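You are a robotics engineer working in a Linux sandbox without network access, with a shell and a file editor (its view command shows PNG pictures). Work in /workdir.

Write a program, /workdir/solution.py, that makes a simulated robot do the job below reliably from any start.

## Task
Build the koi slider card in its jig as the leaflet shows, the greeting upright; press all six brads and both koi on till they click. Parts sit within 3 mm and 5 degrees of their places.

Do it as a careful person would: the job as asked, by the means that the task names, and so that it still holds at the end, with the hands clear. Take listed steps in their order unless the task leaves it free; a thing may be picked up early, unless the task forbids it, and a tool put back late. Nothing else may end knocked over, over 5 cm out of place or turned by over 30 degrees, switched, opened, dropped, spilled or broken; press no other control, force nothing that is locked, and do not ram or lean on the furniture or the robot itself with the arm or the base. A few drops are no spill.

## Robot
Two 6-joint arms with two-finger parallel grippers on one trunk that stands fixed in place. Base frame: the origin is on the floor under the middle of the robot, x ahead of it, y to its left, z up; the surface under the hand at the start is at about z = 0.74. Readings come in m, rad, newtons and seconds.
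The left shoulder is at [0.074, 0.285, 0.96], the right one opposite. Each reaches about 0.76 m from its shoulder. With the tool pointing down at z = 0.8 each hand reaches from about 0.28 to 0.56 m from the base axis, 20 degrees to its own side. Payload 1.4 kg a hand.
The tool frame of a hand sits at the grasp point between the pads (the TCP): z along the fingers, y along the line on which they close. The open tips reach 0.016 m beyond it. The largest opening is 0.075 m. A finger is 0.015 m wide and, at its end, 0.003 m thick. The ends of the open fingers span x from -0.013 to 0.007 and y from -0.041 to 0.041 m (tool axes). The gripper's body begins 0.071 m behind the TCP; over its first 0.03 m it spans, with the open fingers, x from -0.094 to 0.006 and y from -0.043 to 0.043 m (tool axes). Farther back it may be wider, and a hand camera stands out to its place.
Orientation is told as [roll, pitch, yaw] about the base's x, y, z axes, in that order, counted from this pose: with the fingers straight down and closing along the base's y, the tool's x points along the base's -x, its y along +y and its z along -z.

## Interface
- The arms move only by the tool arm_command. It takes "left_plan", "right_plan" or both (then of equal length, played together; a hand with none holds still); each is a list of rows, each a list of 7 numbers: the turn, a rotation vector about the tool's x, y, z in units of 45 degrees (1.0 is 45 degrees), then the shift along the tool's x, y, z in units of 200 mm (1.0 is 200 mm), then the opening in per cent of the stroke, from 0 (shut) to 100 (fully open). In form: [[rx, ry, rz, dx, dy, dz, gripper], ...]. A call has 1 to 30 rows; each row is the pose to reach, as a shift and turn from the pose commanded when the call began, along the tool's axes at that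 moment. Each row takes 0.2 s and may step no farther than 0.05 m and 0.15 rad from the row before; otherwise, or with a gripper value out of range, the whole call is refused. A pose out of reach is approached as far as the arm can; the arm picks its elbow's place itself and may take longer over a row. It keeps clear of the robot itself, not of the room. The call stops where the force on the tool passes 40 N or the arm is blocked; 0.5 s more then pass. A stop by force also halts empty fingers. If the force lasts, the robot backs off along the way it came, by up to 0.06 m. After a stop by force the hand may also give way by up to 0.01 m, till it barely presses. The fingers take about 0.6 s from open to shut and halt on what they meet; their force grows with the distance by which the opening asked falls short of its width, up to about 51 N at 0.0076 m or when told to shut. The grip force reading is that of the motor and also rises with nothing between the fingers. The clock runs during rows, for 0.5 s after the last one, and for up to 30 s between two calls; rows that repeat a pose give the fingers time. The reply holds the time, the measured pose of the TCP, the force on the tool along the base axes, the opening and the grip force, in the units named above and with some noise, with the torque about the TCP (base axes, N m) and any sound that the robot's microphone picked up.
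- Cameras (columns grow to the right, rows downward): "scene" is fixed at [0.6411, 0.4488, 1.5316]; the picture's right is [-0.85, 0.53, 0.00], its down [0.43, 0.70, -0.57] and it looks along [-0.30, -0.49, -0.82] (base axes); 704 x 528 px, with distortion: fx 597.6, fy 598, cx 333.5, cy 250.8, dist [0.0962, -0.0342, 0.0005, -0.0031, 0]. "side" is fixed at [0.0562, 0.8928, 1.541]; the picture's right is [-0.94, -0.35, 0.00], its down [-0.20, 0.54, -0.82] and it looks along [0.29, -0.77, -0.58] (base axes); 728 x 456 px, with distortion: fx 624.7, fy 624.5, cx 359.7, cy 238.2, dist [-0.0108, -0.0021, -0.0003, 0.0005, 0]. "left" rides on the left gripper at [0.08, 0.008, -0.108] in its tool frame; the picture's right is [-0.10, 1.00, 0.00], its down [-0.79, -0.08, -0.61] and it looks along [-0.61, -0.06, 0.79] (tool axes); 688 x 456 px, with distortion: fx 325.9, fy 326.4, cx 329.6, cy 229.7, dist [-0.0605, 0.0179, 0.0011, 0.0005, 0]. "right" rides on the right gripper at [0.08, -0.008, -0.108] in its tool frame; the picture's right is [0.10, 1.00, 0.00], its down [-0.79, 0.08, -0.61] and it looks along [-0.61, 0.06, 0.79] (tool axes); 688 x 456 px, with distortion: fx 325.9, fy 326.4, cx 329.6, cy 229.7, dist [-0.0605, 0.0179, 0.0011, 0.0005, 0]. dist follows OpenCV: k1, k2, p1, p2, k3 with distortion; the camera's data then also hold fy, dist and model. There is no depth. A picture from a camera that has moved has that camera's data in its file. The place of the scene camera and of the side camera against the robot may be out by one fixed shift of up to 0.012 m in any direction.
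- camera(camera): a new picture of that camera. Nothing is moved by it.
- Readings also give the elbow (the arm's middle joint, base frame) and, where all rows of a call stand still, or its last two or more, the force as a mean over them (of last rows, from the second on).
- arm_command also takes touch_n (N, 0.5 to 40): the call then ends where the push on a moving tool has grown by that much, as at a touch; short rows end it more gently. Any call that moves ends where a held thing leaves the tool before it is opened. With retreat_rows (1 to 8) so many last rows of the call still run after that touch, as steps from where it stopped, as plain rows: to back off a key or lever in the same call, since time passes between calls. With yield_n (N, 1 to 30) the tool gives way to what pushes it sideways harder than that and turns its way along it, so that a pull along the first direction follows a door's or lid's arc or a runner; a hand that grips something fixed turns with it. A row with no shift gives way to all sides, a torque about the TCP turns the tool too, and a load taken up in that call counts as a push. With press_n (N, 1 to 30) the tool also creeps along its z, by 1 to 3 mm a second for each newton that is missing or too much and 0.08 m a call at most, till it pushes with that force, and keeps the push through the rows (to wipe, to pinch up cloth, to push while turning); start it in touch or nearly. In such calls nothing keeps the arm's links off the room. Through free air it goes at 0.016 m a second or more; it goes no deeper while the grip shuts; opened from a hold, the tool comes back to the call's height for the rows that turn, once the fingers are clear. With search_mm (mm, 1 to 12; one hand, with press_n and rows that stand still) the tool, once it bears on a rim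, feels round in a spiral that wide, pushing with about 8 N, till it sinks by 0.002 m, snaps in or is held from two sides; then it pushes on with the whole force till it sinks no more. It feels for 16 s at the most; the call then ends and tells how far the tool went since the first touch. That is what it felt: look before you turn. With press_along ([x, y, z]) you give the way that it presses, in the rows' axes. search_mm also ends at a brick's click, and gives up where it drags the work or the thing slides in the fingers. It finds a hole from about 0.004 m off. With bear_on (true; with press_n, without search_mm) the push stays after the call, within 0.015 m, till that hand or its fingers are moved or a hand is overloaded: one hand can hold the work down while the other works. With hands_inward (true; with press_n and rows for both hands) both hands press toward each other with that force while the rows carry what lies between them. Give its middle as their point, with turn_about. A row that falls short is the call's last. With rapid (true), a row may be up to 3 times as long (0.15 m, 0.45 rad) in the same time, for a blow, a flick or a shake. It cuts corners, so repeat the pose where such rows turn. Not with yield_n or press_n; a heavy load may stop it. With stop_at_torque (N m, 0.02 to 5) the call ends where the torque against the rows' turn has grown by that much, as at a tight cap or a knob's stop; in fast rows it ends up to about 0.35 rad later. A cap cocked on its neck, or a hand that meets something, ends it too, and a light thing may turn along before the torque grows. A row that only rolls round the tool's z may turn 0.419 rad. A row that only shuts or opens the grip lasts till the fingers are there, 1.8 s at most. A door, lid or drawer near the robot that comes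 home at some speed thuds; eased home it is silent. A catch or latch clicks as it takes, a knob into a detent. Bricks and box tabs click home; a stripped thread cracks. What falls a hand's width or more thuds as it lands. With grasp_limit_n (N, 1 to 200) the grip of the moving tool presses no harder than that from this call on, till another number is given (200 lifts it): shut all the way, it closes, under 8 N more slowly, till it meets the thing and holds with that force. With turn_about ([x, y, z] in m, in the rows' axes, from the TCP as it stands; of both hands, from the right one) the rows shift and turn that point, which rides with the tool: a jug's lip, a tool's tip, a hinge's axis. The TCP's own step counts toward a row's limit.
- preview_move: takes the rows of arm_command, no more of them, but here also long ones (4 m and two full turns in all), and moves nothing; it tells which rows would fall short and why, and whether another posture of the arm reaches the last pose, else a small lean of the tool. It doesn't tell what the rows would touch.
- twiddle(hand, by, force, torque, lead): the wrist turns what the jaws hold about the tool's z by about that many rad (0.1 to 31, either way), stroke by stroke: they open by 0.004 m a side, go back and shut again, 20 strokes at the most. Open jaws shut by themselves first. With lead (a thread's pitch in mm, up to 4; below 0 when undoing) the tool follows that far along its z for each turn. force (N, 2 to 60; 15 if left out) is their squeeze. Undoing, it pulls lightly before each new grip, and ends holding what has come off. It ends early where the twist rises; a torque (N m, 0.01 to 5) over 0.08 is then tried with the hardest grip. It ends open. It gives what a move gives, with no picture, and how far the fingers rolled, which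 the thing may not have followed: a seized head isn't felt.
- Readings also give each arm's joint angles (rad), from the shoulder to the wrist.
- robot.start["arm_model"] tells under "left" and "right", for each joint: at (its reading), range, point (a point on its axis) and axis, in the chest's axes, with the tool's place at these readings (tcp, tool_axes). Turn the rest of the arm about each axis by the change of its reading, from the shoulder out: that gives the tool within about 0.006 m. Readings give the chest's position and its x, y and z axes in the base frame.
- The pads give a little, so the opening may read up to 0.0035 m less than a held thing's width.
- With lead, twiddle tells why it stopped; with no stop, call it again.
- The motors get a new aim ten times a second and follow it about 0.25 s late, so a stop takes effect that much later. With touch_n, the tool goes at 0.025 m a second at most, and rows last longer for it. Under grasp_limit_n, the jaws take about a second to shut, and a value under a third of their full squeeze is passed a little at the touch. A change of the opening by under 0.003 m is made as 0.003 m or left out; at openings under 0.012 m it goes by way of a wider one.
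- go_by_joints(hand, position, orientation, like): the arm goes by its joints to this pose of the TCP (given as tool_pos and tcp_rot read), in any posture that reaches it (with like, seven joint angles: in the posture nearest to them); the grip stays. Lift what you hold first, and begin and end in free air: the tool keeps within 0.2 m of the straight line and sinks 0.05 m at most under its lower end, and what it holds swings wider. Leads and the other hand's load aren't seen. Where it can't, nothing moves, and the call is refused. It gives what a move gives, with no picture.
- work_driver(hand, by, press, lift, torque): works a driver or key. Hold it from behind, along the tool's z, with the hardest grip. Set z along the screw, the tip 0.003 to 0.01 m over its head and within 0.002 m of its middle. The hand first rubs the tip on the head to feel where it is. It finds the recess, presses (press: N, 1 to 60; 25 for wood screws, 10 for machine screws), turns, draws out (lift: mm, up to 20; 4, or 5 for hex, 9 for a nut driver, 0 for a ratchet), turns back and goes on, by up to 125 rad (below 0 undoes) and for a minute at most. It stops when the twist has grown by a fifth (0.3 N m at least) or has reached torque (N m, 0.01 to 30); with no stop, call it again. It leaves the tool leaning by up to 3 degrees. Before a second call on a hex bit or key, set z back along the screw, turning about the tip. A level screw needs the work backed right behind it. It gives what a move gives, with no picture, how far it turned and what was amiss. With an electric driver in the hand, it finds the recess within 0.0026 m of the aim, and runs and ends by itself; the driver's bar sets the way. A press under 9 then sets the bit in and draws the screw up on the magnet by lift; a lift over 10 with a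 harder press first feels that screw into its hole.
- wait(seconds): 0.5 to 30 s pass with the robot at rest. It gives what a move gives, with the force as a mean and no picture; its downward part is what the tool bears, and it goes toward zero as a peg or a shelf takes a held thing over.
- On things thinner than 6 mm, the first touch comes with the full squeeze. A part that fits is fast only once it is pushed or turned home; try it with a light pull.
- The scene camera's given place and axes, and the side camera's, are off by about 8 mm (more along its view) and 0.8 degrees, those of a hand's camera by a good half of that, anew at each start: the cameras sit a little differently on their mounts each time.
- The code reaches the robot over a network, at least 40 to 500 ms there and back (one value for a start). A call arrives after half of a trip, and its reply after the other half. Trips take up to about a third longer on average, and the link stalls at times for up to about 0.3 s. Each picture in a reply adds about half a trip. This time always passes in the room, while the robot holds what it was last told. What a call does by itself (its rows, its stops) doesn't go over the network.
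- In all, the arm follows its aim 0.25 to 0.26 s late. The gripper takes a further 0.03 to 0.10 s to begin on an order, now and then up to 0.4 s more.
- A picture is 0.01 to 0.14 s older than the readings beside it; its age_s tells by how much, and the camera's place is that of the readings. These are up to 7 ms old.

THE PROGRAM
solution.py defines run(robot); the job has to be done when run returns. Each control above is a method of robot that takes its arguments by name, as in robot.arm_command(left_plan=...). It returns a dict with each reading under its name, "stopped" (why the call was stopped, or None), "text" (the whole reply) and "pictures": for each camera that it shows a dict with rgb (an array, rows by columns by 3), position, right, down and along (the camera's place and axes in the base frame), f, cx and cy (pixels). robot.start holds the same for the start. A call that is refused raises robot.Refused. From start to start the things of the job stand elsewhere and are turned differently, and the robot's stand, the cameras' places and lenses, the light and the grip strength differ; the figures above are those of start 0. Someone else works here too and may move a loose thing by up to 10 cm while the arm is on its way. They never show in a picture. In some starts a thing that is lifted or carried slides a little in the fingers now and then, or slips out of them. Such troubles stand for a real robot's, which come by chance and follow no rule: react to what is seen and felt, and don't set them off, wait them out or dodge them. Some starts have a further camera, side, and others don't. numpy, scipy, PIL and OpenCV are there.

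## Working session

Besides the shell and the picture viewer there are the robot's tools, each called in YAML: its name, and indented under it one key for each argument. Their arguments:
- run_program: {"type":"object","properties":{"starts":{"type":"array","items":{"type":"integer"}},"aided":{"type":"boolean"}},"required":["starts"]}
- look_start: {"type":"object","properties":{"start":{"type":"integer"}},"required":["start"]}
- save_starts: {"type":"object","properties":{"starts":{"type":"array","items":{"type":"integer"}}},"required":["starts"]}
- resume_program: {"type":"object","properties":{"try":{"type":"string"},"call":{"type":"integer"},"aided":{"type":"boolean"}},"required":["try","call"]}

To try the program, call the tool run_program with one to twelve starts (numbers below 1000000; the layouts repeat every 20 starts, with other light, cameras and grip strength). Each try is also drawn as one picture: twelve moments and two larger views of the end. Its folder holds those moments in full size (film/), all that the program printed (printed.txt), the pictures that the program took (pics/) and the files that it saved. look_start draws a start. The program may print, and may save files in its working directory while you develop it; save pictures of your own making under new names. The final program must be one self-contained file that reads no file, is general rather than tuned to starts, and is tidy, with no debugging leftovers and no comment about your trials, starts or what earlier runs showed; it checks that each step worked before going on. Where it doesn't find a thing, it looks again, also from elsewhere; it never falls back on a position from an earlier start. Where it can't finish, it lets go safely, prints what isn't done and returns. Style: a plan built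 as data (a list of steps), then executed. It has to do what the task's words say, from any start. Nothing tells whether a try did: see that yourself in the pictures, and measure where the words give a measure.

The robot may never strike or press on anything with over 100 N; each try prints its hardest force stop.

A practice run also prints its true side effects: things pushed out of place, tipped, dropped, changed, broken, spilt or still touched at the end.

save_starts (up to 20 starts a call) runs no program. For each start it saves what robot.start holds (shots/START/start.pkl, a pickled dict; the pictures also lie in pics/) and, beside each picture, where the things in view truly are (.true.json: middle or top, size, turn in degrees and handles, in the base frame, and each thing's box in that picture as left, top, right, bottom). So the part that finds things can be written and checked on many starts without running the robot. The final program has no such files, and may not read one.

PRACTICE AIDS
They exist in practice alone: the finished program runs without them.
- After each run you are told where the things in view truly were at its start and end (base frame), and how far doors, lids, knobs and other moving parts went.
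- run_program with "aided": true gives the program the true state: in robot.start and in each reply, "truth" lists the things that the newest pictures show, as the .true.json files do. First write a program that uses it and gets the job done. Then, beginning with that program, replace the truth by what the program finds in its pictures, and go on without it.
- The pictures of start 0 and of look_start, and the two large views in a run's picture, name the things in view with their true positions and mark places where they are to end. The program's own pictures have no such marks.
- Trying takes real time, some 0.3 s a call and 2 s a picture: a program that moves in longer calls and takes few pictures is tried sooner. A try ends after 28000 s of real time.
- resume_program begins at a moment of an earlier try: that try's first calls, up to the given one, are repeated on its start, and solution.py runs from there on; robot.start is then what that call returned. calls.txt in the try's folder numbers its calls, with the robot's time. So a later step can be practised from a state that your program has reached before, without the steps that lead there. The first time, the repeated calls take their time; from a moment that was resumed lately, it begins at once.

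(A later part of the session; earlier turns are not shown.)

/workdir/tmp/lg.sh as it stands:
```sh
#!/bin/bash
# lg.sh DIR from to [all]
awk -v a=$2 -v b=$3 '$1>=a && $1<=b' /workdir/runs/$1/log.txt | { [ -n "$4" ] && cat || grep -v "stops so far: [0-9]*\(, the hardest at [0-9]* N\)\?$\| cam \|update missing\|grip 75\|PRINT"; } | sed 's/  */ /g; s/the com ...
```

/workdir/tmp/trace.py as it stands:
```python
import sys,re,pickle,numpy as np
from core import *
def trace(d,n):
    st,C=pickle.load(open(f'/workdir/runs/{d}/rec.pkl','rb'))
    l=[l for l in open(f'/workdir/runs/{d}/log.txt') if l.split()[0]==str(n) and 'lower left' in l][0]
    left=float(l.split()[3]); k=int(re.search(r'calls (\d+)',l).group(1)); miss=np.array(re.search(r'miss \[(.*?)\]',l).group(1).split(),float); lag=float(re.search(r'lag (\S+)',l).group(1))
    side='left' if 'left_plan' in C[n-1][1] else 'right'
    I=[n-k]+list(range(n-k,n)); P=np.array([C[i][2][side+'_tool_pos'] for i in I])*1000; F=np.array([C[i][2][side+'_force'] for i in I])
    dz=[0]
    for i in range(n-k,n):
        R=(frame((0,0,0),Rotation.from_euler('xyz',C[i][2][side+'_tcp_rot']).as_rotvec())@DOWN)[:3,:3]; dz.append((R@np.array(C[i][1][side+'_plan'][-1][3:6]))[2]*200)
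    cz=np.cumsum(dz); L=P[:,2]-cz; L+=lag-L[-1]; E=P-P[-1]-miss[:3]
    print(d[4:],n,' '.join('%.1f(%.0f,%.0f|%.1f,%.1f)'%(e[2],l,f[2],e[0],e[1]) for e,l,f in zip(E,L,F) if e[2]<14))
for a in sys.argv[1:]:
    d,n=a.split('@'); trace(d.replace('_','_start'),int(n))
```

```bash
cd /workdir/tmp; ./lg.sh 030_start11 14 66 a | grep -v "stops so\|EXP" | cut -c1-135; python3 trace.py 030_11@40 030_11@60
```

```text
 14 cam right seen 142 sup 0.95 model err [0.3 0.3 0.2 1.5 -0.1 0.7] local err [-0.1 0 -0.1]
 14 fit koi seen 120 sup 0.97 [-90.3 -190.2 9.1 0 0 -0.2] mv [-0.1 0.3 0 -0.2 0 -5] T [0.3 0.3 -0.1] y-90 t0
 18 cam right seen 293 sup 0.65 model err [0.6 -0.4 0 -1.3 -1.5 0.3] local err [0.6 -0.4 0]
 18 fit koi seen 85 sup 0.71 [17.9 -3 32.7 -3.6 0.3 0.5] mv [-0.1 0 0.1 0 -0.1 1.4] T [0.1 -1.2 0.5] y-90 t4
 19 cam right seen 289 sup 0.69 model err [0.8 -0.7 0 -2.3 -1.8 0.6] local err [0.2 -0.3 0]
 19 fit koi seen 85 sup 0.68 [18 -3.3 32.8 -3.7 0.2 0.6] mv [0 0 0.1 0 -0.1 0.8] T [0 -0.9 0.4] y-90 t4
 21 lower left -0.6 calls 2 miss [0.6 -0.1 0.6 18.4 -1.5 -1.9] lag -10.4 Fz -1.1
 22 cam right seen 313 sup 0.71 model err [-0.4 0.5 -0.2 0.4 -0.1 4.9] local err [-1.2 1.2 -0.2]
 22 fit koi seen 75 sup 0.79 [21.1 2 25.1 -0.9 0.2 0.3] mv [0 0 0 0.1 0 -0.6] T [-0.1 1 -0.1] y-90 t1
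 40 lower left 0.7 calls 18 miss [-1.2 -3.3 -0.7 -29.1 6.6 -4.2] lag 7.7 Fz 4.3
 41 cam right seen 316 sup 0.60 model err [-0.5 0.2 -0.3 -0.1 0 5.3] local err [-0.1 -0.3 -0.1]
 43 fit koi seen 83 sup 0.53 [17.5 -1.5 22.9 -3.1 0.5 0.4] mv [0 0 0.1 0 -0.1 0.8] T [0.5 -1.7 -0.7] y-90 t3
 43 fit koi seen 83 sup 0.53 [17.4 -1.4 23.3 -2.9 0.5 0.4] mv [0 0.1 0.5 3.7 -0.1 1.6] T [0.5 -1.8 -1.1] y-90 t3
 43 fit koi seen 85 sup 0.55 [17.5 -1 23.8 1.7 0.5 0.4] mv [0.1 0 0.6 -2.6 0 0.1] T [0.5 -1.8 -1.9] y-90 t3
 43 fit koi seen 85 sup 0.55 [17.4 -2.1 22.7 -8.1 0.5 0.3] mv [-0.1 -0.1 0.2 0.8 0 -0.2] T [0.6 -1.5 -0.2] y-90 t3
 43 fit koi seen 93 sup 0.52 [17.4 -0.2 24.7 5.6 0.5 0.4] mv [0 0.3 1.1 -22.8 -0.1 0.7] T [0.6 -2.2 -3] y-90 t3
 43 fit koi seen 91 sup 0.53 [17.3 -2.6 22.6 -12.9 0.5 0.2] mv [-0.1 0 0.4 4 -0.1 -1.4] T [0.6 -1.3 0.2] y-90 t3
 43 fit koi seen 94 sup 0.36 [17.5 0.2 24.7 10.7 0.5 0] mv [0 0.3 0.6 -20.6 -0.1 -5.8] T [0.5 -2.2 -3.2] y-90 t3
 43 fit koi seen 86 sup 0.48 [17.3 -3 22.8 -17.5 0.6 0.1] mv [-0.1 0.1 0.9 10.3 -0.1 -4.3] T [0.6 -1.1 0.3] y-90 t3
 43 fit koi seen 94 sup 0.38 [17.5 0.8 25.5 14.8 0.5 -0.3] mv [0 0.5 0.9 -36.3 0.1 -11.1] T [0.5 -2.5 -4.1] y-90 t3
 43 fit koi seen 83 sup 0.49 [17.3 -4 22.3 -22.6 0.6 -0.1] mv [-0.1 -0.2 0.6 9.9 -0.3 -7.5] T [0.6 -0.5 1.1] y-90 t3
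 44 fit koi seen 83 sup 0.54 [17.5 -1.5 22.9 -3.1 0.5 0.4] mv [0 0 0.1 0 -0.1 0.6] T [0.5 -1.6 -0.8] y-90 t3
 44 fit koi seen 84 sup 0.51 [17.5 -1.4 23.4 -3 0.5 0.4] mv [0 0.1 0.5 3 -0.1 0.4] T [0.5 -1.7 -1.2] y-90 t3
 44 fit koi seen 88 sup 0.58 [17.5 -1.1 23.7 1.9 0.5 0.3] mv [0.1 -0.1 0.5 -0.3 0 -1] T [0.5 -1.7 -1.8] y-90 t3
 44 fit koi seen 84 sup 0.51 [17.4 -2.1 22.7 -8 0.5 0.3] mv [-0.1 -0.1 0.2 1.6 0 -0.6] T [0.6 -1.4 -0.3] y-90 t3
 44 fit koi seen 90 sup 0.52 [17.4 -0.3 25 5.4 0.5 0.4] mv [0 0.2 1.3 -25.5 -0.1 0.9] T [0.5 -2.1 -3.2] y-90 t3
 44 fit koi seen 87 sup 0.49 [17.3 -2.5 22.7 -12.9 0.6 0.3] mv [-0.1 0.1 0.5 4.2 -0.1 -1.6] T [0.6 -1.4 0] y-90 t3
 44 fit koi seen 92 sup 0.38 [17.6 0.1 25.2 10.5 0.5 0.1] mv [0.1 0.2 1 -24.5 -0.1 -5.6] T [0.4 -2.1 -3.6] y-90 t3
 44 fit koi seen 86 sup 0.48 [17.3 -2.9 22.8 -17.6 0.6 0.1] mv [-0.2 0.2 0.8 9.7 -0.2 -5.1] T [0.7 -1.2 0.3] y-90 t3
 44 fit koi seen 95 sup 0.37 [17.5 0.7 25.5 14.9 0.5 -0.3] mv [0.1 0.4 0.8 -34.5 0.1 -11.5] T [0.4 -2.4 -4.1] y-90 t3
 44 fit koi seen 83 sup 0.43 [17.4 -3.7 22.6 -22.4 0.6 -0.2] mv [-0.1 0 0.8 12.9 -0.3 -8.8] T [0.6 -0.7 0.9] y-90 t3
 44 lower left -2.6 calls 0 miss [3.3 -1 2.6 54.5 -8.8 -7.7] lag -14.8 Fz -1.3
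 45 fit koi seen 83 sup 0.53 [17.5 -1.5 23 -3.1 0.5 0.4] mv [0 0 0.1 0 -0.1 0.1] T [0.5 -1.7 -0.8] y-90 t3
 45 fit koi seen 84 sup 0.51 [17.4 -1.4 23.3 -3.1 0.5 0.5] mv [0 0.1 0.3 1.2 -0.1 1.4] T [0.6 -1.7 -1.1] y-90 t3
 45 fit koi seen 83 sup 0.58 [17.5 -1 23.9 1.8 0.5 0.4] mv [0 0 0.6 -1.1 -0.1 -0.6] T [0.5 -1.7 -2] y-90 t3
 45 fit koi seen 84 sup 0.54 [17.4 -2.1 22.7 -8 0.5 0.4] mv [-0.1 -0.1 0.1 1.4 0 0] T [0.6 -1.4 -0.3] y-90 t3
 45 fit koi seen 94 sup 0.50 [17.5 -0.2 24.9 5.5 0.5 0.5] mv [0 0.3 1.2 -24.5 -0.1 1.6] T [0.5 -2.2 -3.2] y-90 t3
 45 fit koi seen 89 sup 0.47 [17.3 -2.4 22.8 -13 0.6 0.3] mv [-0.1 0.2 0.5 2.6 -0.1 -1.4] T [0.7 -1.4 0] y-90 t3
 45 fit koi seen 94 sup 0.39 [17.6 0 24.9 10.6 0.5 0.1] mv [0.1 0.2 0.7 -22.6 0 -5.8] T [0.4 -2.1 -3.4] y-90 t3
 45 fit koi seen 86 sup 0.51 [17.3 -3 22.9 -17.6 0.6 0.1] mv [-0.2 0.2 0.8 9.2 -0.2 -5.1] T [0.7 -1.2 0.2] y-90 t3
 45 fit koi seen 96 sup 0.38 [17.6 0.7 25.6 15 0.4 -0.2] mv [0.1 0.4 0.9 -33.6 0.1 -10.6] T [0.4 -2.3 -4.3] y-90 t3
 45 fit koi seen 83 sup 0.51 [17.4 -3.8 22.7 -22.3 0.6 -0.1] mv [-0.1 0 0.9 14.3 -0.2 -8.7] T [0.6 -0.6 0.7] y-90 t3
 60 lower left 4.1 calls 15 miss [-5.3 -2.8 -4.1 -32.6 20.5 3.3] lag 8.9 Fz 4.7
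 61 cam right seen 326 sup 0.69 model err [-0.2 0.4 -0.2 0.3 -0.7 5.5] local err [0.3 0.2 0.1]
 63 fit koi seen 79 sup 0.54 [14.8 -5.5 22.1 -3.1 1 0.3] mv [-0.1 0.1 0.1 -0.1 -0.1 1.2] T [1.2 -1.6 0] y-91 t3
 63 fit koi seen 81 sup 0.58 [14.8 -5.5 22.6 -3.1 1 0.3] mv [-0.1 0.1 0.5 -1.4 -0.1 2] T [1.1 -1.7 -0.4] y-91 t3
 63 fit koi seen 77 sup 0.55 [14.9 -4.9 23.5 1.3 0.9 0.3] mv [0 0.2 1.1 -11.5 -0.1 2.4] T [1.1 -1.9 -1.6] y-91 t3
 63 fit koi seen 85 sup 0.61 [14.8 -6 22.4 -8.2 1 0.3] mv [-0.1 0.1 0.6 -1.9 0 1.2] T [1.2 -1.5 0.1] y-91 t3
 63 fit koi seen 84 sup 0.49 [15 -4.4 24.3 5.9 0.9 0.1] mv [0.1 0.3 1.4 -17.3 0 -1.9] T [0.9 -2 -2.6] y-91 t3
 63 fit koi seen 88 sup 0.57 [14.8 -6.7 21.7 -12.9 1 0.1] mv [-0.1 0 0.3 3.2 -0.1 -2.2] T [1.2 -1.2 1] y-91 t3
 63 fit koi seen 92 sup 0.35 [15.1 -3.9 24.7 10.8 0.9 -0.2] mv [0.2 0.4 1.3 -19.5 0.1 -6.3] T [0.8 -2.1 -3.2] y-91 t3
 63 fit koi seen 88 sup 0.59 [14.8 -7.4 21.5 -17.9 1 -0.1] mv [0 -0.2 0.3 3.4 -0.1 -4.9] T [1.1 -0.7 1.6] y-91 t3
 63 fit koi seen 89 sup 0.30 [15.1 -3.1 25.3 15.2 0.9 -0.3] mv [0.2 0.8 1.4 -30.7 0.2 -9.1] T [0.8 -2.5 -3.9] y-91 t3
 63 fit koi seen 84 sup 0.52 [14.8 -7.9 21.7 -22.6 1 -0.2] mv [0 -0.2 0.7 8.5 -0.2 -6.8] T [1.1 -0.5 1.8] y-91 t3
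 64 fit koi seen 80 sup 0.51 [14.8 -5.5 22.2 -3.1 1 0.3] mv [0 0 0.1 -0.1 0 1.2] T [1.1 -1.6 -0.1] y-91 t3
 64 fit koi seen 81 sup 0.58 [14.8 -5.4 22.7 -3.2 1 0.4] mv [0 0.1 0.6 -2.8 0 2.2] T [1.1 -1.7 -0.6] y-91 t3
 64 fit koi seen 79 sup 0.59 [14.9 -4.9 23.5 1.4 0.9 0.2] mv [0.1 0.2 1 -8.7 0 -0.3] T [1.1 -1.9 -1.6] y-91 t3
 64 fit koi seen 85 sup 0.61 [14.8 -6 22.3 -8.1 1 0.3] mv [0 0 0.6 -0.5 0 1.3] T [1.2 -1.5 0.1] y-91 t3
 64 fit koi seen 86 sup 0.47 [14.9 -4.3 24.1 6 0.9 0.1] mv [0.1 0.3 1.2 -16.2 0 -3.2] T [1 -2.1 -2.4] y-91 t3
 64 fit koi seen 88 sup 0.58 [14.8 -6.6 22 -12.8 1 0.1] mv [0 -0.1 0.5 4.3 0 -2.5] T [1.2 -1.2 0.8] y-91 t3
 64 fit koi seen 86 sup 0.40 [15 -3.8 24.8 10.6 0.9 -0.1] mv [0.2 0.4 1.4 -23 0.1 -6.6] T [0.9 -2.3 -3.3] y-91 t3
 64 fit koi seen 90 sup 0.60 [14.8 -7.3 21.7 -17.8 1 0] mv [0 -0.2 0.5 4.4 -0.1 -4.9] T [1.2 -0.9 1.4] y-91 t3
 64 fit koi seen 92 sup 0.28 [15.1 -3.1 25.6 15.1 0.9 -0.4] mv [0.2 0.8 1.7 -32.9 0.3 -11.6] T [0.9 -2.6 -4.2] y-91 t3
 64 fit koi seen 87 sup 0.52 [14.8 -7.7 22.1 -22.3 1 -0.3] mv [0 0 1.1 12.6 -0.2 -9.9] T [1.1 -0.7 1.4] y-91 t3
 64 lower left -3.3 calls 0 miss [5.8 -1.9 3.3 53.6 -16.6 -6.2] lag -15.5 Fz -0.8
 65 cam right seen 264 sup 0.51 model err [0.2 0.1 -0.2 -0.5 -1.7 5.1] local err [0.3 -0.2 -0.1]
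 65 fit koi seen 79 sup 0.52 [15.2 -5.7 22.3 -3.1 0.9 0.3] mv [0 0 0.1 -0.1 -0.1 0.1] T [0.8 -1.4 -0.1] y-91 t3
 65 fit koi seen 80 sup 0.59 [15.1 -5.6 22.9 -3.4 0.9 0.4] mv [-0.1 0.2 0.8 -5.4 -0.1 1] T [0.9 -1.6 -0.8] y-91 t3
 65 fit koi seen 82 sup 0.55 [15.2 -5.4 23.3 1.6 0.9 0.2] mv [0.1 -0.1 0.7 -5.2 0 -2] T [0.7 -1.4 -1.4] y-91 t3
 65 fit koi seen 83 sup 0.61 [15.1 -6.3 22.3 -8.1 0.9 0.3] mv [0 0 0.4 -0.6 0 -0.9] T [0.8 -1.3 0.2] y-91 t3
 65 fit koi seen 85 sup 0.51 [15.3 -4.7 24.2 5.9 0.8 0] mv [0.1 0.2 1.2 -17.5 0.1 -4.6] T [0.7 -1.8 -2.5] y-91 t3
 65 fit koi seen 86 sup 0.55 [15.1 -6.8 22.1 -12.9 1 0.1] mv [-0.1 0 0.6 3 -0.1 -4.3] T [0.9 -1.1 0.7] y-91 t3
 65 fit koi seen 91 sup 0.42 [15.4 -4.1 24.9 10.5 0.8 -0.1] mv [0.2 0.3 1.5 -23.5 0.2 -7.7] T [0.5 -1.9 -3.4] y-91 t3
 65 fit koi seen 86 sup 0.56 [15.1 -7.4 21.9 -17.7 1 -0.1] mv [-0.1 -0.1 0.6 7.4 -0.2 -7.1] T [0.8 -0.7 1.2] y-91 t3
 65 fit koi seen 95 sup 0.28 [15.4 -3.4 25.4 15 0.8 -0.5] mv [0.2 0.7 1.4 -32.3 0.3 -13.7] T [0.6 -2.3 -4] y-91 t3
 65 fit koi seen 86 sup 0.55 [15.1 -8 21.8 -22.5 1 -0.3] mv [-0.1 -0.1 0.7 9.9 -0.3 -10.1] T [0.8 -0.4 1.7] y-91 t3Traceback (most recent call last):
  File "/workdir/tmp/trace.py", line 15, in <module>
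    d,n=a.split('@'); trace(d.replace('_','_start'),int(n))
                      ~~~~~^^^^^^^^^^^^^^^^^^^^^^^^^^^^^^^^
  File "/workdir/tmp/trace.py", line 5, in trace
    l=[l for l in open(f'/workdir/runs/{d}/log.txt') if l.split()[0]==str(n) and 'lower left' in l][0]
                                                        ~~~~~~~~~^^^
IndexError: list index out of range
```

```bash
cd /workdir/src; wc -l *.py; cat d_arm.py
```

```text
   60 a_geo.py
  173 b_shapes.py
    6 build.py
  283 c_view.py
  294 d_arm.py
  292 e_scene.py
  196 f_plan.py
  311 g_job.py
    6 resume.py
    6 sub.py
 1627 total

# ---------------------------------------------------------------- arms

DOWN = np.diag([-1.0, 1.0, -1.0, 1.0])
STROKE = 75


class Trouble(Exception):
    """A step did not go as planned."""


def tool_pose(place, yaw=0.0, lean=0.0, roll=0.0):
    """Fingers down; lean turns about their closing line (camera down if above 0), roll across it."""
    return frame(place, (0, 0, yaw)) @ frame(vector=(roll, 0, 0)) @ frame(vector=(0, -lean, 0)) @ DOWN


class Arm:
    """One arm: learns from its camera where its tool truly is, and moves the tool there."""
    # How far the arm may differ from its model: joint zeros, sag under load, stand, tool mount.
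    FAULTS = np.r_[[0.03] * 6, [0.01] * 6, 25, 25, 8, 0.03, 0.03, 0.05, [2] * 3, [0.01] * 3]
    SCATTER = spread([0.4] * 3, [0.0018] * 3)
    LINK_WEIGHTS = np.array([0, 12, 10, 4.5, 4, 7]) / 1000
    STIFFNESS = np.array([80, 80, 80, 10, 10, 10]) * 1000
    STRAIGHTEST = 0.46           # an elbow that is stretched further may flip over

    def __init__(self, robot, side):
        self.robot, self.side, self.sign, self.reply = robot, side, 1 if side == 'left' else -1, robot.start
        model = robot.start['arm_model'][side]
        chest = frame(np.array(robot.start['chest position']) * 1000,
                      Rotation.from_matrix(np.array(robot.start['chest axes']).T).as_rotvec())
        self.joints = [i for i, (low, high) in enumerate(model['range']) if high > low]
        self.zero, self.limits, axes, points = (
            np.array(model[key])[self.joints] for key in ('at', 'range', 'axis', 'point'))
        self.limits = self.limits + (0.03, -0.03)
        self.limits[2, 0] = self.STRAIGHTEST
        self.axes = axes / norm(axes, axis=1)[:, None] @ chest[:3, :3].T
        self.points = put(chest, points * 1000)
        self.tool_at_zero = chest @ frame(np.array(model['tcp']) * 1000,
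                                          Rotation.from_matrix(np.array(model['tool_axes']).T).as_rotvec())
        self.stand, self.local = frame((0, 0, -TABLE_HEIGHT - BOARD_THICK)), np.eye(4)
        self.faults, self.fault_doubt, self.records = np.zeros(24), np.eye(24), []
        self.nominal_eye = inv(self.reading) @ View(robot.start['pictures'][side]).pose
        self.eye, self.eyes = self.nominal_eye, []
        self.command, self.opening = self.reading, self.width
        self.sounds, self.failures = '', []

    # Readings

    @property
    def reading(self):
        return frame(np.array(self.reply[self.side + '_tool_pos']) * 1000,
                     Rotation.from_euler('xyz', self.reply[self.side + '_tcp_rot']).as_rotvec()) @ DOWN

    @property
    def width(self):
        return self.reply[self.side + '_width'] * 1000

    @property
    def push(self):
        return self.reply[self.side + '_force'][2]

    @property
    def angles(self):
        rough = np.array(self.reply[self.side + '_joint angles'])[self.joints]
        return self.solve(self.reading[None], rough, self.nominal, margin=-1)[0][0]

    @property
    def tool(self):
        return self.true(self.angles[None])[0][0]

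    @property
    def base(self):
        stand = (self.faults * self.FAULTS)[12:18]
        return frame(stand[:3], stand[3:]) @ self.stand

    @property
    def heading(self):
        """The turn about the vertical that takes the board's y to the line on which the fingers close."""
        x, y = self.tool[:2, 1]
        return turn((0, 0, np.arctan2(-x, y)))

    def across(self, doubt):
        axes = np.kron(np.eye(2), self.heading)
        return axes @ doubt @ axes.T

    def ledge(self):
        return Thing('ledge', LEDGE, self.base)

    def parking(self, sign):
        """Where the left (1) or the right (-1) hand waits: over its end of the board, if that is beside the shoulder."""
        aside = sign * put(inv(self.stand), (0, 380 * sign, 0))[1]
        return self.stand @ tool_pose((230, np.clip(aside, 300, 440) * sign, TABLE_HEIGHT + 250))

    def hand(self):
        return Thing('hand', fingers(self.width) + BODY, self.tool)

    # Kinematics, each for a batch of postures

    def nominal(self, angles):
        """The tool's pose and the joints' axes and points, as the robot reckons them."""
        pose, axes, points = np.eye(4), [], []
        for axis, point, angle in zip(self.axes, self.points, (angles - self.zero).T):
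            link = np.tile(np.eye(4), (len(angles), 1, 1))
            link[:, :3, :3] = turn(angle[:, None] * axis)
            link[:, :3, 3] = point - link[:, :3, :3] @ point
            pose = pose @ link
            axes.append(pose[:, :3, :3] @ axis)
            points.append(pose[:, :3, :3] @ point + pose[:, :3, 3])
        return pose @ self.tool_at_zero, np.stack(axes, 1), np.stack(points, 1)

    def modelled(self, angles, faults):
        """The same in the board's frame, for an arm with these faults."""
        zeros, sag, stand, mount = (faults * self.FAULTS).reshape(4, 6)
        tool, axes, points = self.nominal(angles)
        middles = (points + np.concatenate([points[:, 1:], tool[:, None, :3, 3]], 1)) / 2
        levers = np.cross(middles[:, None] - points[:, :, None], (0, 0, -1))
        loads = np.einsum('njkc,njc,jk->nj', levers, axes, np.triu(np.ones((6, 6))) * self.LINK_WEIGHTS)
        tool, axes, points = self.nominal(angles + zeros + sag * loads)
        stand = frame(stand[:3], stand[3:]) @ self.stand
        return stand @ tool @ frame(mount[:3], mount[3:]), axes @ stand[:3, :3].T, put(stand, points)

    def true(self, angles):
        tool, axes, points = self.modelled(angles, self.faults)
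        return self.local @ tool, axes, points

    def solve(self, goals, start, model, margin=0.0):
        """The joint angles for these tool poses, and which of the poses they reach."""
        angles, scale = np.broadcast_to(start, (len(goals), 6)), np.array([1, 1, 1, 200, 200, 200])
        low, high = self.limits[:, 0] + margin, self.limits[:, 1] - margin
        for _ in range(25):
            tool, axes, points = model(angles)
            error = gap(tool, goals) * scale
            slope = np.concatenate([np.cross(axes, tool[:, None, :3, 3] - points), axes], 2) * scale
            for _ in range(2):
                step = np.linalg.solve(slope @ slope.transpose(0, 2, 1) + 10 * np.eye(6), slope @ error[..., None])[..., 0]
                slope[(angles <= low) & (step < 0) | (angles >= high) & (step > 0)] = 0
            before, angles = angles, np.clip(
                angles + step / np.maximum(1, np.abs(step).max(1, keepdims=True) / 0.3), low, high)
            if np.abs(angles - before).max() < 1e-5:
                break
        return angles, norm(error, axis=1) < 0.1

    def leeway(self, tools):
        """How far the gripper's body and fingertips stay ahead of what the robot keeps clear round its trunk."""
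        ahead = (inv(self.base) @ tools)[:, 0]
        return np.minimum(ahead @ (-32, 0, -136, 1) - 15 * abs(ahead[:, 1]) - 235,
                          ahead @ (12, 0, 15, 1) - 45 * abs(ahead[:, 1]) - 155)

    def postures(self, goals, margin=0.06):
        """Elbow-up joint angles for true tool poses, and which of the poses are in reach."""
        goals = np.asarray(goals)
        local = inv(self.stand) @ goals
        away = local[:, :3, 3] - self.points[0]
        bearing = np.arctan2(away[:, 1], away[:, 0])
        roll = (bearing - np.arctan2(local[:, 0, 1] * -1, local[:, 1, 1]) + np.pi) % (2 * np.pi) - np.pi
        start = np.tile([0, 0.7, 1.3, 0.9, np.pi / 2, 0], (len(goals), 1))
        start[:, [0, 5]] = np.c_[bearing, np.clip(roll, -2, 2)] * np.sign(self.axes[0, 2])
        return self.solve(goals, start, self.true, margin)

    # Learning from pictures

    def camera_slopes(self, angles):
        cameras = self.modelled(angles, self.faults)[0] @ self.eye
        slopes = [gap(cameras, self.modelled(angles, self.faults + nudge)[0] @ self.eye) / 1e-3
                  for nudge in np.eye(24) * 1e-3]
        return cameras, np.stack(slopes, 2)

    def camera_doubt(self):
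        slope = self.camera_slopes(self.angles[None])[1][0]
        return slope @ self.fault_doubt @ slope.T + self.SCATTER

    def learn(self, fit):
        """Refits the arm's faults to all camera poses found so far, the given one included."""
        weight = fit.information @ inv(np.eye(6) + self.SCATTER @ fit.information)
        self.records.append((self.angles, fit.pose, weight))
        angles, found, weights = map(np.array, zip(*self.records))
        for _ in range(3 if len(self.records) < 8 else 1):
            cameras, slopes = self.camera_slopes(angles)
            errors = gap(cameras, found)
            misfit = np.einsum('ni,nij,nj->n', errors, weights, errors)
            trust = np.where(np.arange(len(errors)) < len(errors) - 1, 1 / (1 + misfit / 30), 1)
            weighted = slopes.transpose(0, 2, 1) @ weights * trust[:, None, None]
            self.fault_doubt = inv((weighted @ slopes).sum(0) + np.eye(24))
            self.faults = self.faults + self.fault_doubt @ (np.einsum('nij,nj->i', weighted, errors) - self.faults)
        self.local = fit.pose @ inv(self.modelled(angles[-1:], self.faults)[0][0] @ self.eye)

    def picture(self):
        view = View(self.robot.camera(camera=self.side)['pictures'][self.side])
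        view.pose = self.tool @ self.eye
        return view

    def sight_fingers(self, view):
        """Refines the camera's place on the hand from the outline of the open fingers."""
        hand, nominal = self.hand(), self.tool @ self.nominal_eye
        tips = Thing('tips', hand.solids[:10], hand.pose)
        hand.solids = hand.solids[10:]
        fit = view.fit([tips, hand], [tips], view, spread([4.5] * 3, [0.005] * 3), (25, 15, 8, 4, 3), nominal)
        if fit.seen > 80 and fit.support > 0.6:
            self.eyes.append(gap(self.nominal_eye, inv(hand.pose) @ fit.pose))
            self.eye = moved(self.nominal_eye, np.median(self.eyes, 0))
        view.pose = hand.pose @ self.eye

    # Moving

    def play(self, poses, **options):
        """Sends nominal tool poses as rows; a call that is cut short is trouble."""
        for first in range(0, len(poses), 30):
            steps = gap(np.eye(4), inv(self.command) @ np.array(poses[first:first + 30]))
            rows = [[*(step[3:] / (np.pi / 4)), *(step[:3] / 200), 100 * min(self.opening / STROKE, 1)]
                    for step in steps]
            try:
                self.reply = self.robot.arm_command(**{self.side + '_plan': np.array(rows).tolist()}, **options)
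            except self.robot.Refused as refusal:
                raise Trouble(f'a move was refused ({refusal})') from None
            self.sounds += str(self.reply.get('heard', ''))
            self.command = poses[first:first + 30][-1]
            if self.reply['stopped'] or 'out of reach' in self.reply['text']:
                self.command = self.reading
                raise Trouble(f"the {self.side} arm was stopped ({self.reply['stopped'] or 'out of reach'})")

    def glide(self, end, pace, still=1):
        """Shifts the command straight to a nominal pose, by pace mm a row."""
        step = gap(self.command, end)
        count = int(max(norm(step[:3]) / pace, norm(step[3:]) / 0.12)) + 1
        self.play([moved(self.command, step * (i + 1) / count) for i in range(count)] + [end] * still)

    def aim(self, goal):
        """The nominal pose at which the tool is truly at the goal."""
        angles, reached = self.solve(goal[None], self.angles, self.true)
        if not reached.all():
            raise Trouble(f"out of the {self.side} arm's reach")
        return self.nominal(angles)[0][0]

    def move(self, goal, pace=15):
        self.glide(self.aim(goal), pace)

    def travel(self, goal):
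        """Takes the tool to a true pose by way of the joints; its height and tilt change evenly."""
        self.local = np.eye(4)
        (last,), reached = self.postures([goal], 0)
        if not reached.all():
            raise Trouble(f"out of the {self.side} arm's reach")
        share = np.linspace(0, 1, 41)
        angles = self.angles + share[:, None] * (last - self.angles)
        poses = self.true(angles)[0]
        poses[:, 2, 3] = np.interp(share, (0, 1), poses[[0, -1], 2, 3])
        up = poses[0, 2, :3] + share[:, None] * (poses[-1, 2, :3] - poses[0, 2, :3])
        up = np.einsum('nij,nj->ni', poses[:, :3, :3], up / norm(up, axis=1)[:, None])
        poses[:, :3, :3] = turn(np.cross(up, (0, 0, 1))) @ poses[:, :3, :3]
        leeway = self.leeway(poses)
        wanted = np.minimum(np.minimum(leeway[0] + 200 * share, leeway[-1] + 200 * (1 - share)), 10)
        poses[:, :3, 3] += (wanted - leeway).clip(0)[:, None] * self.stand[:3, 0]
        bend = np.minimum(np.minimum(angles[0, 2] + 2 * share, last[2] + 2 * (1 - share)), 0.8)
        angles = self.solve(poses, angles, self.true, np.outer(bend - self.STRAIGHTEST, np.eye(6)[2]))[0]
        poses = self.nominal(angles)[0]
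        steps = gap(poses[:-1], poses[1:])
        rows = np.r_[0, np.cumsum(np.max([norm(steps[:, :3], axis=1) / 40, norm(steps[:, 3:], axis=1) / 0.135,
                                          np.abs(np.diff(angles[:, :3], axis=0)).max(1) / 0.12 + 1e-6], 0))]
        speeds = np.minimum(np.arange(rows[-1] + 2, 0, -1) / 3, 1)
        share, known = np.interp(np.cumsum(speeds) / speeds.sum() * rows[-1], rows, share), share
        offset = gap(poses[0], self.command)
        poses = self.nominal(np.array([np.interp(share, known, joint) for joint in angles.T]).T)[0]
        poses = [moved(pose, (1 - part) * offset) for pose, part in zip(poses, share)]
        self.play(poses + poses[-1:] * 2)

    def lower(self, goal, step, guided=0.0):
        """Creeps down to a true pose and gives the height that is left where it bears on something.

        It never turns back, so the joints' friction stays the same. It steers out the lag
        except over the last guided mm, where pins lead the way.
        """
        free, before = 0.0, np.inf
        while True:
            miss, lag = gap(self.tool, goal), gap(self.command, self.reading)[2]
            height = -miss[2]
            if before - height > 1.5:
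                free = max(min(lag, 12), 0)
            if height < 0.7 or lag > max(12, free + 7) or lag > max(6, free + 2) and self.push > 4.5:
                return height
            miss *= (0.7, 0.7, 0, 0.5, 0.5, 0.7) if height > guided else np.zeros(6)
            miss[2], before = -np.clip(height, 1.2, step), height
            self.glide(moved(self.command, gap(self.reading, self.aim(moved(self.tool, miss)))), 4.5, still=2)

    def press(self, point, force):
        """Bears straight down at a point: each joint aims as far ahead as its share of the force asks."""
        angles = self.angles
        _, axes, points = self.true(angles[None])
        torques = -force * np.cross(axes[0], point - points[0])[:, 2]
        self.glide(self.nominal((angles + torques / self.STIFFNESS)[None])[0][0], 8)

    def grip(self, opening, **options):
        self.opening = opening
        self.play([self.command], **options)
```

```bash
cd /workdir/src; grep -n "^class \|^    def \|^def \|^[A-Z_]* = " g_job.py
```

```text
5:class Step:
12:def pin(row, end, height):
16:PLAN = (
27:ATTEMPTS = 10
30:FEELERS = ((0, 0), (0, 0), (1.3, 0), (-1.3, 0), (0, 1.3), (0, -1.3), (2.6, 0), (-2.6, 0))
33:RESTING = spread(1.2, 1.2, 0.6, 0.002, 0.002, 0.05)
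34:GRIPPED = spread(0.8, 2, 1, 0.004, 0.004, 0.03)
35:STEADY = spread(0.5, 0.5, 0.7, 0.004, 0.004, 0.01)
36:SLID = spread(1.2, 0.5, 2.5, 0.004, 0.04, 0.015)
37:GRIP_RISE = 1.0              # the squeeze lifts a part by about so much
41:class Job(Scene):
43:    def clear_height(self, tool):
50:    def lift(self, arm):
53:    def watch(self, arm):
61:    def confirm(self, arm, part, reaches):
76:    def pick(self, move):
94:    def take(self, move):
100:    def holds(self, arm):
103:    def check_held(self, arm):
123:    def carry_to(self, arm, seat):
129:    def hover(self, arm, seat, height):
137:    def let_go(self, arm):
147:    def set_down(self, arm, place):
155:    def insert(self, arm, seat, click):
170:    def press_home(self, arm):
181:    def centre(self, arm, seat):
194:    def sits(self, arm, part, seat):
206:    def place(self, move, step):
225:    def seat_for(self, step):
232:    def choose(self, step):
246:    def forget(self, part):
250:    def recover(self, move):
265:    def do(self, step):
289:    def withdraw(self):
300:def run(robot):
```

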